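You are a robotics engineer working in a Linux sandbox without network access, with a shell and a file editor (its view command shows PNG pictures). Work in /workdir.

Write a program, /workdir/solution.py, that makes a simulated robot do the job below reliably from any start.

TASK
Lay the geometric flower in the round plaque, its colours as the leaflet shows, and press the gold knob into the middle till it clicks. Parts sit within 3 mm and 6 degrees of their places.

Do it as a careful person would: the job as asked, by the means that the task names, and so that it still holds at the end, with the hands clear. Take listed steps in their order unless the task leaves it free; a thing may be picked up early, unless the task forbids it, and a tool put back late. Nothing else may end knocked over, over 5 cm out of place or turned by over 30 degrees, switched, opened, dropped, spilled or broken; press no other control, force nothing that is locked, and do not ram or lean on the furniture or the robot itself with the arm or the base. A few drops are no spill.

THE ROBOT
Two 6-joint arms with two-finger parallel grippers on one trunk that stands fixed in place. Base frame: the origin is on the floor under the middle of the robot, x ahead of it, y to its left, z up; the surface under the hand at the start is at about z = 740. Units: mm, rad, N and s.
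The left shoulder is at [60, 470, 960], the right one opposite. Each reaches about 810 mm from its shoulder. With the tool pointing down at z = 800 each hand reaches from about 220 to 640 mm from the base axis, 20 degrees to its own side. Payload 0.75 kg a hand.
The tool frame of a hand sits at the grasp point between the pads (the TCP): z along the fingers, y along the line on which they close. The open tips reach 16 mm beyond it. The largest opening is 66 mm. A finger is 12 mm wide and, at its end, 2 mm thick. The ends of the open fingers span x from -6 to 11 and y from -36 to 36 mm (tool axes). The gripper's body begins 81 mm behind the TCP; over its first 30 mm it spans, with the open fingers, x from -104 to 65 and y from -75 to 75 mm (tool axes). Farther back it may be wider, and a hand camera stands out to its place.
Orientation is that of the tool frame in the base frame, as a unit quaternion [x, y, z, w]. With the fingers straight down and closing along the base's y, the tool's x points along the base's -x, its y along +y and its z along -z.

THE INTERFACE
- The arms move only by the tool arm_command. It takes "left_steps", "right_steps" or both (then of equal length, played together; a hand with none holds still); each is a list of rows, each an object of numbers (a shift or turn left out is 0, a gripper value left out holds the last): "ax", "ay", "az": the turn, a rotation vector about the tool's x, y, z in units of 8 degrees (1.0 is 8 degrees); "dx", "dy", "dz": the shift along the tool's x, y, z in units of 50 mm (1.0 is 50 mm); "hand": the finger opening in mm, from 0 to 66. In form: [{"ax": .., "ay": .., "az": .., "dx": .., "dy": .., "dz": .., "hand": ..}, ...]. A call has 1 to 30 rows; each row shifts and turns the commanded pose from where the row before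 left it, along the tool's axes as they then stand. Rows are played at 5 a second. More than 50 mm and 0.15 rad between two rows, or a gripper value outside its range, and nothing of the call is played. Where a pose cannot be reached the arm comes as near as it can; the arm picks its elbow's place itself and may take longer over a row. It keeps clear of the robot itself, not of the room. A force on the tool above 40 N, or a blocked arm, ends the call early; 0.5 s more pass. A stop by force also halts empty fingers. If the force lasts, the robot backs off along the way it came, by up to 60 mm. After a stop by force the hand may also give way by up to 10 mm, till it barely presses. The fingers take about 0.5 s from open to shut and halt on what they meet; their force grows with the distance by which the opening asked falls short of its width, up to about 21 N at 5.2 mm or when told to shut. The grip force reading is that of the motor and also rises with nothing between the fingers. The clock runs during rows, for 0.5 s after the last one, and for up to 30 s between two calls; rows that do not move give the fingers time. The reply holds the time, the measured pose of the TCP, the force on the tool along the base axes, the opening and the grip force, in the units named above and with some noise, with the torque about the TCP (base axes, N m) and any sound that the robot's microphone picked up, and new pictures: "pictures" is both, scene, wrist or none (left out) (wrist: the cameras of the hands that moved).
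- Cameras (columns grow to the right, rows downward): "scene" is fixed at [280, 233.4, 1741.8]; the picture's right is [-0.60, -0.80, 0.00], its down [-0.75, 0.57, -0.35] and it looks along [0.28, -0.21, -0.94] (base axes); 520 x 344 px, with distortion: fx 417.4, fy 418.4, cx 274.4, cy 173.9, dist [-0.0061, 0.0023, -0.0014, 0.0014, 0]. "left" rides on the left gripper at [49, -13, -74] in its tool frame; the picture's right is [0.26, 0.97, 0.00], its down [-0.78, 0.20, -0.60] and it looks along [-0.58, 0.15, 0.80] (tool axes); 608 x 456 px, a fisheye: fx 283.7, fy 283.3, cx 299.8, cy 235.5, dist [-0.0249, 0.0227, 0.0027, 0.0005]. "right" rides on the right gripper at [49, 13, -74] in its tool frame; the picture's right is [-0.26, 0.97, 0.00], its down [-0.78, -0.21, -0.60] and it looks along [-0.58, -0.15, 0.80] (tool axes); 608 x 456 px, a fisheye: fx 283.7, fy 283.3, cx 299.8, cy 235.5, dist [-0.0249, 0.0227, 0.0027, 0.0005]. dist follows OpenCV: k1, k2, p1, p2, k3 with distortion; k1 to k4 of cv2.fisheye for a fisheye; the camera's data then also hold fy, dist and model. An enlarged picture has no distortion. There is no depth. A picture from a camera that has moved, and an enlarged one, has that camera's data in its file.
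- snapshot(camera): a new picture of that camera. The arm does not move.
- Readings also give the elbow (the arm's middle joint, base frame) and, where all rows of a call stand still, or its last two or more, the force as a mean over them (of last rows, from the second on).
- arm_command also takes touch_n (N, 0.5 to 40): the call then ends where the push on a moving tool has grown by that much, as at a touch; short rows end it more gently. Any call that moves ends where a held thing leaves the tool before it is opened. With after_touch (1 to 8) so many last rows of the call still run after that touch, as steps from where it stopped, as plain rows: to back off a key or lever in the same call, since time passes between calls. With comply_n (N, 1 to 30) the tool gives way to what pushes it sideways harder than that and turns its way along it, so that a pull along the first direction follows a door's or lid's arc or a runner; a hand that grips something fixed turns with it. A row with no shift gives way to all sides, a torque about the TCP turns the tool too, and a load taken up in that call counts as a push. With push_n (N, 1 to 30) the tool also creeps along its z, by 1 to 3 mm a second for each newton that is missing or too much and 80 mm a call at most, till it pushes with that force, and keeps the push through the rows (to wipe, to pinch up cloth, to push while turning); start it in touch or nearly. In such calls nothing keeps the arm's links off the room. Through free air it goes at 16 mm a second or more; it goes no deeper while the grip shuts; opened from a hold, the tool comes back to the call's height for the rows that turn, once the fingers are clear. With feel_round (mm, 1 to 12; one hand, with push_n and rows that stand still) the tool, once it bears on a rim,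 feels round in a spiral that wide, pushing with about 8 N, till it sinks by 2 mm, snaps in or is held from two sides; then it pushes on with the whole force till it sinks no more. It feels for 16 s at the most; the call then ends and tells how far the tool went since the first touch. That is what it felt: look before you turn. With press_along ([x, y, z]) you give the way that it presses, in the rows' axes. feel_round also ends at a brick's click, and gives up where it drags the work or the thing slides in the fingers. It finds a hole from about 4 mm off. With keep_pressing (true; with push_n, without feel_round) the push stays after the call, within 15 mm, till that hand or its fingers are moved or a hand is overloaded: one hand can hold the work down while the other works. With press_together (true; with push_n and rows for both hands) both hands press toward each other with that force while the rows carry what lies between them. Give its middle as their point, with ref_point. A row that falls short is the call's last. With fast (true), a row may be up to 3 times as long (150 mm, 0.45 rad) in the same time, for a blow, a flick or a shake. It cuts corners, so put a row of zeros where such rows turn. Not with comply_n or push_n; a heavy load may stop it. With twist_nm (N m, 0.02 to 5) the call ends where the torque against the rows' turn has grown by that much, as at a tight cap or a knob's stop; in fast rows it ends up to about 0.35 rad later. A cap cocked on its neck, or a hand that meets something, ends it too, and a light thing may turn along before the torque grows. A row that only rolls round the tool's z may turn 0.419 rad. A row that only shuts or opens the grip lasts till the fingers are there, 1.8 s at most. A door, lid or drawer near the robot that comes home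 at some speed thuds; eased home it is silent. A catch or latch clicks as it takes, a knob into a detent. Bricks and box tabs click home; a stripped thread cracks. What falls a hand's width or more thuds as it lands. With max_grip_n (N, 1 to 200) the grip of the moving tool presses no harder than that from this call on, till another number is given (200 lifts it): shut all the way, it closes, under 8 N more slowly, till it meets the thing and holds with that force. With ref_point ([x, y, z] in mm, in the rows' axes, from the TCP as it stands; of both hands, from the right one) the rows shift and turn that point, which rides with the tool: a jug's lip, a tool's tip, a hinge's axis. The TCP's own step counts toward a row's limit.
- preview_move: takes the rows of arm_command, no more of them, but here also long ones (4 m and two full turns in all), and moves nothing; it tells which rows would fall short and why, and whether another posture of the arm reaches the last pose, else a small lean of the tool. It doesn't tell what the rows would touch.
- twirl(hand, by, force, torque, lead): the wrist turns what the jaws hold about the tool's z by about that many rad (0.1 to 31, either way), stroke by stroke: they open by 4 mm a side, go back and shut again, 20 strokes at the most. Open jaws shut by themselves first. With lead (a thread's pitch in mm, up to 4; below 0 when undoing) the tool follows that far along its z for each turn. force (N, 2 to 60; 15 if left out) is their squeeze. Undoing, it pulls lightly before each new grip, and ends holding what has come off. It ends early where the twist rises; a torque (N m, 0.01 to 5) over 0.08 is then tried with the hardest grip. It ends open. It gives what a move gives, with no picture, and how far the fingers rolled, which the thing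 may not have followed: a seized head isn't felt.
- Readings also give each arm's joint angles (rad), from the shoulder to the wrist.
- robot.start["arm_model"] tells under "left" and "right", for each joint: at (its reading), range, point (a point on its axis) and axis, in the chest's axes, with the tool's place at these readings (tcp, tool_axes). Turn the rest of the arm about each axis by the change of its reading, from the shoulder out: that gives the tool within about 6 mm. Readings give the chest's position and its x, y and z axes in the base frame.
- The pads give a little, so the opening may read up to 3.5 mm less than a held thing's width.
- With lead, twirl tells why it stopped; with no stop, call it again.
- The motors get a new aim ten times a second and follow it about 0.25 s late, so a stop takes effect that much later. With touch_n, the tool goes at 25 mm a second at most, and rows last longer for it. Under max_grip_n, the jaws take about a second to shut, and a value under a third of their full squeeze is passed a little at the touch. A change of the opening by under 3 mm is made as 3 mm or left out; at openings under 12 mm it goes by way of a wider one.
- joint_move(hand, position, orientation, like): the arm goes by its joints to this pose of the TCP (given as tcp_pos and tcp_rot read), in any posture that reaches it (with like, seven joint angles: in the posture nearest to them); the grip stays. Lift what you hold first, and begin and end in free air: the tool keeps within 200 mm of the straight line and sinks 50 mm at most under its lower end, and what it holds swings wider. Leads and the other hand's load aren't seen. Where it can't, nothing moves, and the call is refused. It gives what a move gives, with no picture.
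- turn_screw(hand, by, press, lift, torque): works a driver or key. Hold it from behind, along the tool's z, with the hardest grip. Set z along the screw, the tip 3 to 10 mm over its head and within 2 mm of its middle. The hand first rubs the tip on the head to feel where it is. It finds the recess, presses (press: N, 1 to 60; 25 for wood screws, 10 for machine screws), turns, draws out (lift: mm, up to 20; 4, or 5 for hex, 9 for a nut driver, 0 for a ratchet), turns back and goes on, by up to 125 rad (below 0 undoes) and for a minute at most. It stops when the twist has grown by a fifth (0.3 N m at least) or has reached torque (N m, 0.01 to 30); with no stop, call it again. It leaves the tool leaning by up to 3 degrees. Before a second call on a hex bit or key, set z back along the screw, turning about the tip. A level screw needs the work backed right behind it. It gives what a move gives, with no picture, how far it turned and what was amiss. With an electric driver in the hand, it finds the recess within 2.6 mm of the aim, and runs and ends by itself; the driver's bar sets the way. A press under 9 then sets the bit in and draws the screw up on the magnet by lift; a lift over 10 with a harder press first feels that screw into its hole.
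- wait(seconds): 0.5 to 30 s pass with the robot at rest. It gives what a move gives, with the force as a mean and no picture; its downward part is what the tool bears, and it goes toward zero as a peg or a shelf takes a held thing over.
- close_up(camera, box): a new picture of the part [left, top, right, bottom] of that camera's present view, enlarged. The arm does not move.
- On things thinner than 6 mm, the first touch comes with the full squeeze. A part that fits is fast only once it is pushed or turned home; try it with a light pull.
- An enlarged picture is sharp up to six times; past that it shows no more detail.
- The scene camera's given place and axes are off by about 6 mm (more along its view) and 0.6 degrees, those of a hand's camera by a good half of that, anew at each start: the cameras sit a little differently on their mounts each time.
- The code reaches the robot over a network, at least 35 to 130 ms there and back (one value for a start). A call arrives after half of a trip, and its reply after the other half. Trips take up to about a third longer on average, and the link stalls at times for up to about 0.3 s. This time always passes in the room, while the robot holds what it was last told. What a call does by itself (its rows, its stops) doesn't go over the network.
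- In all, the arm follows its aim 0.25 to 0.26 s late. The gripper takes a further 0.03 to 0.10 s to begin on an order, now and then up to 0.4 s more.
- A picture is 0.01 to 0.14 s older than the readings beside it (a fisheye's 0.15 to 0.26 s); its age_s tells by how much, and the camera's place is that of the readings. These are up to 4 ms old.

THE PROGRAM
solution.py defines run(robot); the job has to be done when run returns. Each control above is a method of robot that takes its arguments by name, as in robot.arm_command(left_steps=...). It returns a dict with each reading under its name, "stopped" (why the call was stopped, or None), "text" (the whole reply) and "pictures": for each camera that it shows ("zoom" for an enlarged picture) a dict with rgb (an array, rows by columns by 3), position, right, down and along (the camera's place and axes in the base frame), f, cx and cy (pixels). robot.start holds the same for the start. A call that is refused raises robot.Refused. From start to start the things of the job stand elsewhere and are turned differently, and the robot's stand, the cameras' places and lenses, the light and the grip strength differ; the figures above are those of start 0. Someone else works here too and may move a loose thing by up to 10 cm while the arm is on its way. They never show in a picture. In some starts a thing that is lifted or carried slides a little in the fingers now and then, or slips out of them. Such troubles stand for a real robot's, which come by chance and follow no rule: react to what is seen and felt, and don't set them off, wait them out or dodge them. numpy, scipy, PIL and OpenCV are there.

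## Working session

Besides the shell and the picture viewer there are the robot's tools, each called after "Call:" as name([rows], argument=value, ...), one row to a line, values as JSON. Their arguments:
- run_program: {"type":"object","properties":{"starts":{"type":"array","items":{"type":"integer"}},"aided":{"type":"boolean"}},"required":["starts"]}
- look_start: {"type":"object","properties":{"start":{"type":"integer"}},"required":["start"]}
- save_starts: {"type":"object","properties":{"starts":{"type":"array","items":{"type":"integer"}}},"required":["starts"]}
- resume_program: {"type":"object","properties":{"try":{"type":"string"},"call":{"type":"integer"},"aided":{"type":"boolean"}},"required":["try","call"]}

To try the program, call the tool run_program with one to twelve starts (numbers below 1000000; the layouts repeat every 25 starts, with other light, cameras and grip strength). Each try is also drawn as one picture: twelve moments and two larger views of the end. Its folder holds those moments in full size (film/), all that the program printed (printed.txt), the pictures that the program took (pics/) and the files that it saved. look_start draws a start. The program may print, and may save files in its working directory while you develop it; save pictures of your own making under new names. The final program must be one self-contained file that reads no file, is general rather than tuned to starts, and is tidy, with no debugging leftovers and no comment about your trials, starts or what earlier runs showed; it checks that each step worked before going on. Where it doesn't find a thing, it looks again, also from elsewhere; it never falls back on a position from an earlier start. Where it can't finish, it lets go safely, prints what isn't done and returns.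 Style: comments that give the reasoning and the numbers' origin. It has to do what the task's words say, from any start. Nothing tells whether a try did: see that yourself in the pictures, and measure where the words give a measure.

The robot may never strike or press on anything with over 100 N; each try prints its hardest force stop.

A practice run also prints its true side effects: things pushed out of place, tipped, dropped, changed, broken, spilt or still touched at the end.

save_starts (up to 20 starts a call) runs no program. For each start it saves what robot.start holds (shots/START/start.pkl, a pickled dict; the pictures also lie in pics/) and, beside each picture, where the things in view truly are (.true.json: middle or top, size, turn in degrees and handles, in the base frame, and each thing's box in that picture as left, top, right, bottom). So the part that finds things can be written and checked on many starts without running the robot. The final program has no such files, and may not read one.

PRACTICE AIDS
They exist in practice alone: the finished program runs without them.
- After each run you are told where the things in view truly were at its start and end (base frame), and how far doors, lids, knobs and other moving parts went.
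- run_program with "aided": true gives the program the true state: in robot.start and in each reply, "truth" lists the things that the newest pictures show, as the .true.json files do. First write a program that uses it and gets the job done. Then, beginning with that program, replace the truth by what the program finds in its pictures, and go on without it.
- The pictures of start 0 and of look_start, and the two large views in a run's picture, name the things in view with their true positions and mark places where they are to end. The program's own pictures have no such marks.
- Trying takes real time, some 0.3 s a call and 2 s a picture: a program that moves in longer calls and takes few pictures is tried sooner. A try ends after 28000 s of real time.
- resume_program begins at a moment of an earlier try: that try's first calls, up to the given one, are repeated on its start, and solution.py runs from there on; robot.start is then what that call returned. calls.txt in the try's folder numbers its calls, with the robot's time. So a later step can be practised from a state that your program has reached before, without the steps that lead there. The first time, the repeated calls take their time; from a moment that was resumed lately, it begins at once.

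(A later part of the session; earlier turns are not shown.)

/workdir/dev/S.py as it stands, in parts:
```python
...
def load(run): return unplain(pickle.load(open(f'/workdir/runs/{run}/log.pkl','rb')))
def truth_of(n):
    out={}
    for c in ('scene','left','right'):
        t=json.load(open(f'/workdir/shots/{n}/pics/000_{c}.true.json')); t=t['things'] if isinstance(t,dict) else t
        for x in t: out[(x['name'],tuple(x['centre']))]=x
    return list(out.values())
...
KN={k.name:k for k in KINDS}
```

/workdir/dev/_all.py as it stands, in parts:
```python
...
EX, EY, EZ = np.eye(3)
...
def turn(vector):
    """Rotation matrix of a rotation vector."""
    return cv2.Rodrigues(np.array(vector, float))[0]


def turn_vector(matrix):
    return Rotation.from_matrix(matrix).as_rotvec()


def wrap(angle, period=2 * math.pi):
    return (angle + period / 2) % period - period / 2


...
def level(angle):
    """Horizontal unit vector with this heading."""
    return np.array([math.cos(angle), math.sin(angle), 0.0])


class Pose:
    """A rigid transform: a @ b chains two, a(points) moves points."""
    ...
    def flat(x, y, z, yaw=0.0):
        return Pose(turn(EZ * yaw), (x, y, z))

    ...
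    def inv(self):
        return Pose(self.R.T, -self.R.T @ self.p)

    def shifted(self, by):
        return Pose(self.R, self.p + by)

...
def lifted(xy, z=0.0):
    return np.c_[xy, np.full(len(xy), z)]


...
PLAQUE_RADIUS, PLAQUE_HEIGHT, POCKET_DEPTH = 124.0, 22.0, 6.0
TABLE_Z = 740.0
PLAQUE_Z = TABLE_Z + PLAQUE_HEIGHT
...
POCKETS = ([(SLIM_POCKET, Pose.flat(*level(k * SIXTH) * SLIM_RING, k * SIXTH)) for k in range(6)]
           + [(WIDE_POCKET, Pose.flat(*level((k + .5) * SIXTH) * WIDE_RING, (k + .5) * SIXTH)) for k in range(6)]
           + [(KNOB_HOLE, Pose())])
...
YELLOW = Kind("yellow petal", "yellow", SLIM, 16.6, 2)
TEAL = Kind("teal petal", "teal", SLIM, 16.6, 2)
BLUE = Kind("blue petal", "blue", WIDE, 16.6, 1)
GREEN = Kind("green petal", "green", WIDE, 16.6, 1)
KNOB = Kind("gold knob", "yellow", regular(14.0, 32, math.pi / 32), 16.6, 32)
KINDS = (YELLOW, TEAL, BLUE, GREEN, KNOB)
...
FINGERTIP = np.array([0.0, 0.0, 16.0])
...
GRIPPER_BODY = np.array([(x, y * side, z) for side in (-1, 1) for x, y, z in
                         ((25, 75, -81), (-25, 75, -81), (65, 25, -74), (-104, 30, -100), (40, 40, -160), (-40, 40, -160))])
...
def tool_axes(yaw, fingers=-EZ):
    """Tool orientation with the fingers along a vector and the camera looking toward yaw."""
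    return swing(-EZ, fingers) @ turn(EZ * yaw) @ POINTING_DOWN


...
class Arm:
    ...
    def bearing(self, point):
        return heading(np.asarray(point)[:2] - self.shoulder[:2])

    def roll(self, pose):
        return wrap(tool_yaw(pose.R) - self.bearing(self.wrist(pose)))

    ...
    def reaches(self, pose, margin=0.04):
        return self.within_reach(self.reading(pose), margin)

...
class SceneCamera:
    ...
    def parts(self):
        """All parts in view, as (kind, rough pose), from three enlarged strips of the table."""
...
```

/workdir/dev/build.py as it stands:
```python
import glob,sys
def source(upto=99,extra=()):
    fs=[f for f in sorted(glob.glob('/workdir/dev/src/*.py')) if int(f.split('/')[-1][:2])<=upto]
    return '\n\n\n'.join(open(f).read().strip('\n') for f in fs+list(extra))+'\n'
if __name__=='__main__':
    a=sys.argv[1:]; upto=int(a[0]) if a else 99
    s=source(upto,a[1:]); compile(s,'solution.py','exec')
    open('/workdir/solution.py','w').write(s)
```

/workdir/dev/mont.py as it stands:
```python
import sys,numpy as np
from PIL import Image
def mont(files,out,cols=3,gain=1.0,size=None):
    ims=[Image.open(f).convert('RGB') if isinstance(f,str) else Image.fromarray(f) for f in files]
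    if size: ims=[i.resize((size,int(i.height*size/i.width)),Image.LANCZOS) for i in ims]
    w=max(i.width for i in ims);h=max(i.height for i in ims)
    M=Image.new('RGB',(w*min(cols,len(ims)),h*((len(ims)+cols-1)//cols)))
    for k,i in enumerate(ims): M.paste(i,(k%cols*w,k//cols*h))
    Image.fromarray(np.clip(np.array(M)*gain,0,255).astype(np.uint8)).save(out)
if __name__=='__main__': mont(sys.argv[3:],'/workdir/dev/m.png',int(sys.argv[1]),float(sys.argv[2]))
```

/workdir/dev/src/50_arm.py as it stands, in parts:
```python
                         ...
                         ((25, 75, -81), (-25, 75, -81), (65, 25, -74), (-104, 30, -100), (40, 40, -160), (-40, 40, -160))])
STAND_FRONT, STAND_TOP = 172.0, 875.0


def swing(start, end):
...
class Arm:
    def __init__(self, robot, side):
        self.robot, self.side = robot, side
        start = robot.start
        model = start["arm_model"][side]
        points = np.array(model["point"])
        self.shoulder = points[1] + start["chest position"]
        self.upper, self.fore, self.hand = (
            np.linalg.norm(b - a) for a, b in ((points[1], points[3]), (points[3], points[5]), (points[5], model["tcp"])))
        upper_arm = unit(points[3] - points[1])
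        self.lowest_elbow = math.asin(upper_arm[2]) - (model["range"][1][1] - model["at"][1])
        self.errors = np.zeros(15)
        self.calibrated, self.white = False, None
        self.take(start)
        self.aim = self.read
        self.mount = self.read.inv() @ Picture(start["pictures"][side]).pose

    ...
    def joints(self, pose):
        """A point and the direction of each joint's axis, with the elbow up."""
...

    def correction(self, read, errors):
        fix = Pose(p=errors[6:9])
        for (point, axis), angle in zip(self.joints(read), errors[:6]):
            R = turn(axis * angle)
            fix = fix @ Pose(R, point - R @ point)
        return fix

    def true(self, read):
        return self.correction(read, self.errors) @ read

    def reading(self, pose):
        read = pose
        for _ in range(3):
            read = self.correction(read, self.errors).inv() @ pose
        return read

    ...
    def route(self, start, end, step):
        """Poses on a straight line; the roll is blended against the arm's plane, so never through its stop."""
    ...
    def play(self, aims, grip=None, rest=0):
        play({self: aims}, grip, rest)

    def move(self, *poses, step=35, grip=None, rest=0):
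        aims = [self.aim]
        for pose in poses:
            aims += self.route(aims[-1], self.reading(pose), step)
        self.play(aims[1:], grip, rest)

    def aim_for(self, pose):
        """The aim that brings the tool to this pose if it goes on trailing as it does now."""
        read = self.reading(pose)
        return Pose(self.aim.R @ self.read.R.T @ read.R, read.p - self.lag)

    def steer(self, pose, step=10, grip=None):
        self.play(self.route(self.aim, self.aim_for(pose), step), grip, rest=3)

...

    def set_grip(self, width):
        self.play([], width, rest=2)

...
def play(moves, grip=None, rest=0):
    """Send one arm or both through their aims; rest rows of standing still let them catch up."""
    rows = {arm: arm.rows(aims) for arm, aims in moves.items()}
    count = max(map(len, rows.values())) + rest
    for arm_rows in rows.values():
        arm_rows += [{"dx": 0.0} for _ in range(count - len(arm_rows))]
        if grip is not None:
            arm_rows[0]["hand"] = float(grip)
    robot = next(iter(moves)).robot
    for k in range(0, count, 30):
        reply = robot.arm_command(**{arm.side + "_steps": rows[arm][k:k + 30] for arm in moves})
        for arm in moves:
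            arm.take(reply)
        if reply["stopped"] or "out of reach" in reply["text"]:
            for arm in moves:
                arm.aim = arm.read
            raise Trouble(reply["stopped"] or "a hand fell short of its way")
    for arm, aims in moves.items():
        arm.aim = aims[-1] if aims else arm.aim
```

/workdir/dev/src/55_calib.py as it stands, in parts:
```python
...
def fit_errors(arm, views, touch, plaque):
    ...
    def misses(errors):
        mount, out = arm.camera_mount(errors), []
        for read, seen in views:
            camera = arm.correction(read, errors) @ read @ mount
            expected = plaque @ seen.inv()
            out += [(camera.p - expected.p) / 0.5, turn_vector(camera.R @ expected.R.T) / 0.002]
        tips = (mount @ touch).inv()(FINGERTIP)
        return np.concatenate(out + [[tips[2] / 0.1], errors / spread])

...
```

```bash
cd /workdir/dev; python3 - <<'E'
import re
s=open('src/50_arm.py').read()
s=s.replace('''STAND_FRONT, STAND_TOP = 172.0, 875.0
''','''STAND_FRONT, STAND_TOP = 172.0, 875.0
STIFFNESS = 1e3 * np.array([80, 330, 300, 30, 115, 30])
''')
s=s.replace('''        self.aim = self.read
        self.mount =''','''        self.aim, self.slack, self.sag = self.read, np.zeros(6), np.zeros(6)
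        self.mount =''')
a=s.index('    def correction(self'); b=s.index('    def true(self')
s=s[:a]+'''    def jacobian(self, read):
        return np.array([np.r_[np.cross(axis, read.p - point), axis] for point, axis in self.joints(read)]).T

    def joint_changes(self, start, end):
        """How far each joint turns from a pose to one nearby."""
        return np.linalg.solve(self.jacobian(start), np.r_[end.p - start.p, turn_vector(end.R @ start.R.T)])

    def bent(self, read, angles):
        """The pose after each joint has turned by a small angle."""
        fix = Pose()
        for (point, axis), angle in zip(self.joints(read), angles):
            R = turn(axis * angle)
            fix = fix @ Pose(R, point - R @ point)
        return fix @ read

    def dead_band(self, read):
        """How far each joint trails its aim by friction; at the shoulder this grows with the load."""
        return np.array([0.002, 2.8e-5 * np.linalg.norm((read.p - self.shoulder)[:2]), 0.005, 0.002, 0.002, 0.002])

'''+s[b:]
s=s.replace('''    def true(self, read):
        return self.correction(read, self.errors) @ read
''','''    def true(self, read, errors=None):
        errors = self.errors if errors is None else errors
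        return self.bent(read, errors[:6]).shifted(errors[6:9])
''')
s=s.replace("read = self.correction(read, self.errors).inv() @ pose","read = read @ self.true(read).inv() @ pose")
a=s.index('    def aim_for(self'); b=s.index('    def set_grip(self')
s=s[:a]+'''    def steer(self, *poses, force=None, step=8, grip=None):
        """Bring the tool itself, not just its aim, through these poses; force is what it shall push with."""
        reads, aims, slack = [self.read], [], self.slack
        for pose in poses:
            reads += self.route(reads[-1], self.reading(pose), step)
        for last, read in zip(reads, reads[1:]):
            slack = np.clip(slack - self.joint_changes(last, read) / 0.001, -1, 1)
            bend = 0 if force is None else self.jacobian(read)[:3].T @ force / STIFFNESS
            aims.append(self.bent(read, bend - self.sag - slack * self.dead_band(read)))
        self.play(aims, grip, rest=3)
        if force is None:
            self.note_sag(0.6)

    def note_sag(self, weight):
        self.sag += weight * (self.joint_changes(self.aim, self.read) - self.slack * self.dead_band(self.read) - self.sag)

'''+s[b:]
s=s.replace('''        self.play(aims[1:], grip, rest)

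''','''        self.play(aims[1:], grip, rest)
        if rest:
            self.note_sag(1)

''')
s=s.replace('''    for arm, aims in moves.items():
        arm.aim = aims[-1] if aims else arm.aim''','''    for arm, aims in moves.items():
        for aim in aims:
            arm.slack = np.clip(arm.slack - arm.joint_changes(arm.aim, aim) / arm.dead_band(aim), -1, 1)
            arm.aim = aim''')
open('src/50_arm.py','w').write(s)
s=open('src/55_calib.py').read()
s=s.replace("arm.correction(read, errors) @ read @ mount","arm.true(read, errors) @ mount")
open('src/55_calib.py','w').write(s)
E
python3 - <<'E'
import sys; sys.path.insert(0,'/workdir/dev')
import os; os.chdir('/workdir/dev')
from S import *
t=json.load(open('/workdir/shots/1/pics/000_scene.true.json')); t=t['things'] if isinstance(t,dict) else t
for x in t: print(x)
E
```

```text
{'name': 'round plaque', 'centre': [508.0, -46.0, 751.0], 'size': [248.0, 248.0, 22.0], 'yaw': -89.0, 'tilt': 0, 'foot_top_z': [740.0, 762.0], 'box': [234, 128, 331, 220]}
{'name': 'yellow petal', 'centre': [475.0, 295.0, 754.0], 'size': [56.0, 25.0, 17.0], 'yaw': -152.0, 'tilt': 0, 'foot_top_z': [746.0, 763.0], 'box': [191, 276, 214, 289]}
{'name': 'teal petal', 'centre': [478.0, 205.0, 754.0], 'size': [56.0, 25.0, 17.0], 'yaw': -5.0, 'tilt': 0, 'foot_top_z': [746.0, 763.0], 'box': [219, 245, 235, 262]}
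{'name': 'yellow petal', 'centre': [638.0, 180.0, 754.0], 'size': [56.0, 25.0, 17.0], 'yaw': -151.0, 'tilt': 0, 'foot_top_z': [746.0, 763.0], 'box': [175, 200, 197, 211]}
{'name': 'teal petal', 'centre': [478.0, 141.0, 754.0], 'size': [56.0, 25.0, 17.0], 'yaw': 3.0, 'tilt': 0, 'foot_top_z': [746.0, 763.0], 'box': [235, 225, 253, 241]}
{'name': 'yellow petal', 'centre': [549.0, 199.0, 754.0], 'size': [56.0, 25.0, 17.0], 'yaw': -42.0, 'tilt': 0, 'foot_top_z': [746.0, 763.0], 'box': [201, 222, 212, 245]}
{'name': 'teal petal', 'centre': [563.0, 284.0, 754.0], 'size': [56.0, 25.0, 17.0], 'yaw': 147.0, 'tilt': 0, 'foot_top_z': [746.0, 763.0], 'box': [172, 245, 185, 268]}
{'name': 'blue petal', 'centre': [469.0, -250.0, 754.0], 'size': [56.0, 36.0, 17.0], 'yaw': 26.0, 'tilt': 0, 'foot_top_z': [746.0, 763.0], 'box': [331, 118, 351, 134]}
{'name': 'green petal', 'centre': [441.0, -377.0, 753.0], 'size': [56.0, 36.0, 17.0], 'yaw': 85.0, 'tilt': 19, 'foot_top_z': [738.0, 769.0], 'box': [367, 95, 382, 110]}
{'name': 'blue petal', 'centre': [594.0, -239.0, 754.0], 'size': [56.0, 36.0, 17.0], 'yaw': -5.0, 'tilt': 0, 'foot_top_z': [746.0, 763.0], 'box': [293, 94, 310, 111]}
{'name': 'green petal', 'centre': [541.0, -398.0, 754.0], 'size': [56.0, 36.0, 17.0], 'yaw': 44.0, 'tilt': 0, 'foot_top_z': [746.0, 763.0], 'box': [342, 69, 362, 83]}
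{'name': 'blue petal', 'centre': [587.0, -307.0, 754.0], 'size': [56.0, 36.0, 17.0], 'yaw': -108.0, 'tilt': 0, 'foot_top_z': [746.0, 763.0], 'box': [311, 80, 328, 94]}
{'name': 'green petal', 'centre': [674.0, -338.0, 754.0], 'size': [56.0, 36.0, 17.0], 'yaw': -133.0, 'tilt': 0, 'foot_top_z': [746.0, 763.0], 'box': [292, 57, 311, 71]}
{'name': 'gold knob', 'centre': [639.0, 257.0, 756.0], 'size': [28.0, 28.0, 21.0], 'yaw': -69.0, 'tilt': 0, 'foot_top_z': [746.0, 767.0], 'box': [158, 222, 170, 235]}
{'name': 'wide petal board', 'centre': [557.0, -306.0, 743.0], 'size': [200.0, 230.0, 6.0], 'yaw': -87.0, 'tilt': 0, 'foot_top_z': [740.0, 746.0], 'box': [274, 53, 378, 144]}
```

```bash
cd /workdir/dev; cp src/70_job.py old70.py; cat > src/65_grasp.py <<'E'
TIP_HEIGHT = 8.5
# Points of an open finger, from its pad outward: it tapers from 9 mm to 3 mm over its last 26 mm.
FINGER = np.array([(x, y, z) for x in (-7, 2, 11) for z, thick in ((16, 3), (8, 5), (0, 7), (-10, 9)) for y in (0, thick)], float)


def grasp_pose(flip, pitch):
    """The tool in a part's frame: pads on its flats, leaning along its length."""
    R = turn(EY * pitch) @ tool_axes(flip)
    return Pose(R, EZ * (TIP_HEIGHT + 3 * abs(math.sin(pitch))) - R @ FINGERTIP)


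class Grasp:
    """A way to take a part: the tool in the part's frame as it comes, and once the pads have squared the part."""

    def __init__(self, kind, flip, pitch, yaw, twist, roll, gap):
        self.key, self.hold = (flip, pitch), Pose(turn(EZ * yaw)) @ grasp_pose(flip, pitch)
        self.lengthwise = kind is not KNOB and yaw != 0
        extent = (lifted(kind.outline) @ turn(EZ * (yaw + twist)))[:, 1]
        self.width, self.opening = np.ptp(extent), min(66.0, np.ptp(extent) + 2 * gap)
        middle = level(yaw + twist + math.pi / 2) * (extent.max() + extent.min()) / 2
        R = turn(EZ * (yaw + twist)) @ turn(EX * roll) @ grasp_pose(flip, pitch).R
        self.approach = Pose(R, self.hold(FINGERTIP) + middle - R @ FINGERTIP)
        self.cost = 3 * pitch ** 2 + 4 * abs(twist) + 7 * abs(roll) + 3 * self.lengthwise + 0.15 * (8 - gap)


def all_grasps(kind):
    """A petal turns square between closing pads from 20 degrees off. Its pointed ends give no such hold."""
    if kind is KNOB:
        ways = [(yaw, 0, 0) for yaw in np.arange(9) * math.pi / 9]
    else:
        ways = ([(0, twist, roll) for twist in (0, -0.17, 0.17, -0.35, 0.35) for roll in (0, -0.17, 0.17)]
                + [(math.pi / 2, 0, roll) for roll in (0, -0.12, 0.12)])
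    grasps = [Grasp(kind, flip, pitch, *way, gap)
              for flip in (0, math.pi) for pitch in np.radians(np.arange(-48, 49, 4)) for way in ways for gap in (8, 4.5)]
    return sorted(grasps, key=lambda grasp: grasp.cost)


def body_is_clear(tool, top):
    return tool(GRIPPER_BODY)[:, 2].min() > top


def finger_room(tool, opening, parts):
    """Least sideways distance between the open fingers and these parts."""
    points = tool(np.vstack([(FINGER + [0, opening / 2, 0]) * [1, side, 1] for side in (-1, 1)]))
    room = 99.0
    for kind, pose in parts:
        local = pose.inv()(points)
        local = local[local[:, 2] < kind.height + 4]
        room = ((local[:, None, :2] - kind.outline) * kind.normals).sum(2).max(1).min(initial=room)
    return room


class Seat:
    """A part's way into a pocket: pointed end first, like a foot into a shoe.

    The pocket leaves 0.5 mm a side, and the arm comes to rest about 1 mm from where it is sent. But held
    back by 4 mm, a dipped point has over 2 mm of room a side; pushed forward, it is centred by the pocket's
    corner, and as the part comes level its sides follow.
    """

    def __init__(self, kind, index, yaw, nose):
        self.index, self.nose = index, nose
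        self.place = POCKETS[index][1] @ Pose.flat(0, 0, 0, yaw)
        self.length = (kind.outline[:, 0] * nose).max()
        # With the point 4.5 mm deep, the part's widest place then meets the rim.
        self.tilt = min(0.17, 4.5 / (self.length + 5))

    def pose(self, tilt, back, depth):
        """The part in the plaque's frame, with this share of the tilt, and its point so far back and so deep."""
        point = Pose(turn(EY * self.nose * self.tilt * tilt), [self.nose * (self.length - back), 0, -depth])
        return self.place @ point @ Pose(p=[-self.nose * self.length, 0, 0])


def all_seats(kind, index):
    """The knob may go in at each sixth of a turn: the fingers then stand between the petals' points."""
    if kind.turns == 1:
        return [Seat(kind, index, 0, -1)]
    turns = 6 if kind is KNOB else 2
    return [Seat(kind, index, k * 2 * math.pi / turns, nose) for k in range(turns) for nose in (-1, 1)]


def best_seat(arm, plaque, seats, hold):
    """The seat that a part, held like this, can be brought into with the hand most upright; or None."""
    best = None, 9.0
    for seat in seats:
        tools = [plaque @ seat.pose(*stage) @ hold for stage in ((1, 4, 3), (0, 0, POCKET_DEPTH))]
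        cost = max(math.pi - tool.tilt for tool in tools) + 0.05 * abs(arm.roll(tools[1]))
        if cost < best[1] and all(body_is_clear(tool, PLAQUE_Z + 20) and arm.reaches(tool, 0.06) for tool in tools):
            best = seat, cost
    return best[0]


def choose_grasp(arm, kind, pose, others, plaque, seats):
    """The cheapest grasp, and whether it leads straight into a seat. If not, the part has to be laid down nearer."""
    leads, best = {}, (None, False, 99.0)
    others = [(k, p) for k, p in others if np.linalg.norm(p.p - pose.p) < 90]
    for grasp in kind.grasps:
        if grasp.cost >= best[2]:
            break
        tool = pose @ grasp.approach
        if not (body_is_clear(tool, TABLE_Z + 28) and arm.reaches(tool, 0.03)):
            continue
        if not grasp.lengthwise and grasp.key not in leads:
            leads[grasp.key] = best_seat(arm, plaque, seats, grasp_pose(*grasp.key)) is not None
        direct = not grasp.lengthwise and leads[grasp.key]
        cost = grasp.cost + (0 if direct else 3) + 0.6 * max(0, 4 - finger_room(tool, grasp.opening, others))
        if cost < best[2]:
            best = grasp, direct, cost
    return best


for _kind in KINDS:
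    _kind.grasps = all_grasps(_kind)
E
cat > g1.py <<'E'
from S import *
class R0: pass
from collections import Counter
C=Counter()
for n in range(20):
    r=R0(); r.start=pickle.load(open(f'/workdir/shots/{n}/start.pkl','rb'))
    arms={s:Arm(r,s) for s in ('left','right')}
    T=truth_of(n); parts=[]
    for x in T:
        if x['name'] in KN:
            k=KN[x['name']]; P=Pose.flat(*x['centre'][:2],x['centre'][2]-8.3,math.radians(x['yaw']))
            if k.turns==1: P=P@Pose(p=[7.9,0,0])
            parts.append((k,P))
    plaque=Pose.flat(362,-15,762,math.radians([x for x in T if x['name']=='round plaque'][0]['yaw']))
    o=''; t0=time.time(); left=list(parts)
    for kind,idx in ((YELLOW,[0,2,4]),(TEAL,[1,3,5]),(BLUE,[6,8,10]),(GREEN,[7,9,11]),(KNOB,[12])):
        arm=arms['right' if kind.turns==1 else 'left']
        for P in sorted([p for k,p in left if k is kind],key=lambda p:np.linalg.norm(p.p-arm.shoulder)):
            left=[(k,p) for k,p in left if p is not P]
            seats=[s for i in idx for s in all_seats(kind,i)]
            g,direct,cost=choose_grasp(arm,kind,P,left,plaque,seats)
            d=np.linalg.norm((P.p-arm.shoulder)[:2])
            if g is None: o+=f' NONE({d:.0f},{math.degrees(wrap(P.yaw-arm.bearing(P.p),math.pi)):.0f})'; C['none']+=1; idx=idx[1:] or idx; continue
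            if direct:
                s=best_seat(arm,plaque,seats,grasp_pose(*g.key)); idx=[i for i in idx if i!=s.index]
            else: idx=idx[1:] or idx
            tag='D' if direct else 'L' if g.lengthwise else 'R'; C[tag]+=1
            room=finger_room(P@g.approach,g.opening,left)
            o+=f' {tag}{math.degrees(g.key[1]):.0f}/{cost:.1f}'+(f'!{room:.0f}' if room<3 else '')
    print(n,o,round(time.time()-t0,1))
print(C)
E
python3 g1.py
```

```text
0  D0/0.0 D0/0.0 D24/1.2 D0/0.0 D0/0.0 D24/0.5 D0/0.0 D0/0.0 D-16/0.2 D0/0.0 D-4/0.0 R16/3.2 D0/0.0 0.7
1  D0/0.0 D0/0.0 D28/0.7 D0/0.0 D0/0.0 D-8/0.1 D0/0.0 D0/0.0 D-16/0.2 D0/0.0 D0/0.0 R12/3.1 D-8/0.1 0.7
2  D0/0.0 D0/0.0 D-8/0.1 D0/0.0 D0/0.0 D-8/0.1 D0/0.0 D20/0.4 R24/3.5 D0/0.0 D-4/0.0 D-8/0.1 D8/0.1 0.8
3  D0/0.0 D0/0.0 D-8/0.1 D0/0.0 D0/0.0 D-8/0.1 D0/0.0 D8/0.1 R12/3.1 D0/0.0 D-4/0.0 D-4/0.0 D0/0.0 0.6
4  D0/0.0 D-4/0.0 D-8/0.1 D0/0.0 D0/0.0 D-8/0.1 D0/0.0 D0/0.0 D-12/0.1 D0/0.0 D0/0.0 D-12/1.3 D-28/0.7 0.4
5  D0/0.0 D8/0.1 D32/3.5 D0/0.0 D0/0.0 D-8/0.1 D0/0.0 D0/0.0 D-16/0.2 D0/0.0 D-4/0.0 D-4/0.0 D8/0.1 0.7
6  D0/0.0 D0/0.0 D12/0.1 D0/0.0 D0/0.0 D-8/0.1 D0/0.0 D0/0.0 R8/3.1 D0/0.0 D-4/0.0 D-4/0.0 D8/0.1 0.6
7  D0/0.0 D0/0.0 D8/0.1 D0/0.0 D0/0.0 D-8/0.1 D0/0.0 D0/0.0 R16/5.8 D0/0.0 D-4/0.0 D-4/0.0 D-4/0.0 0.9
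8  D0/0.0 D0/0.0 D-36/1.2 D0/0.0 D0/0.0 D20/0.4 D0/0.0 D0/0.0 R4/3.0 D0/0.0 D0/0.0 D-16/0.2 D16/0.2 0.7
9  D0/0.0 D0/0.0 D8/0.1 D0/0.0 D0/0.0 D-8/0.1 D0/0.0 D12/0.8 D-16/1.4 D0/0.0 D-4/0.0 D-4/1.2 D0/0.0 0.4
10  D0/0.0 D0/0.0 D8/0.1 D0/0.0 D0/0.0 D-8/0.1 D0/0.0 D0/0.0 L20/6.4 D0/0.0 D-4/0.0 D-4/0.0 D0/0.0 0.9
11  D0/0.0 D0/0.0 D8/0.1 D0/0.0 D0/0.0 D-8/0.1 D0/0.0 D0/0.0 D-16/2.8 D0/0.0 D-4/0.0 R28/3.7 D-16/0.2 1.2
12  D0/0.0 D0/0.0 D-8/0.1 D0/0.0 D0/0.0 D-8/0.1 D0/0.0 D-12/1.3 D-24/3.1 D0/0.0 D0/0.0 D-8/0.1 D4/0.0 0.7
13  D0/0.0 D0/0.0 D-8/0.1 D0/0.0 D0/0.0 D-8/0.1 D0/0.0 D0/0.0 D-16/0.2 D0/0.0 D-4/1.2 D-12/0.1 D20/0.4 0.3
14  D0/0.0 D0/0.0 D8/0.1 D0/0.0 D0/0.0 D8/0.1 D0/0.0 D0/0.0 L-20/6.4 D0/0.0 D-4/0.0 D-12/2.7 D-16/0.2 1.3
15  D0/0.0 D0/0.0 D-8/0.1 D0/0.0 D0/0.0 D4/0.7 D0/0.0 D0/0.0 D-24/0.5 D0/0.0 D0/0.0 D-12/0.1 D12/0.1 0.2
16  D0/0.0 D0/0.0 D-8/0.1 D0/0.0 D0/0.0 D-8/0.1 D-8/0.1 D0/0.0 D-16/0.2 D0/0.0 D16/0.2 R12/3.1 D16/0.2 0.8
17  D0/0.0 D0/0.0 D8/0.1 D0/0.0 D0/0.0 D-8/0.1 D0/0.0 D0/0.0 D-16/0.2 D0/0.0 D0/0.0 L24/6.5 D0/0.0 0.9
18  D0/0.0 D0/0.0 D8/0.1 D0/0.0 D0/0.0 D-8/0.1 D0/0.0 D4/0.0 D-40/4.1 D0/0.0 D-4/0.0 D-8/1.9 D0/0.0 1.0
19  D0/0.0 D0/0.0 D-8/0.1 D0/0.0 D0/0.0 D-12/0.1 D0/0.0 D0/0.0 D-16/2.8 D0/0.0 D-4/0.0 D-4/0.0 D16/0.2 0.6
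Counter({'D': 248, 'R': 9, 'L': 3})
```

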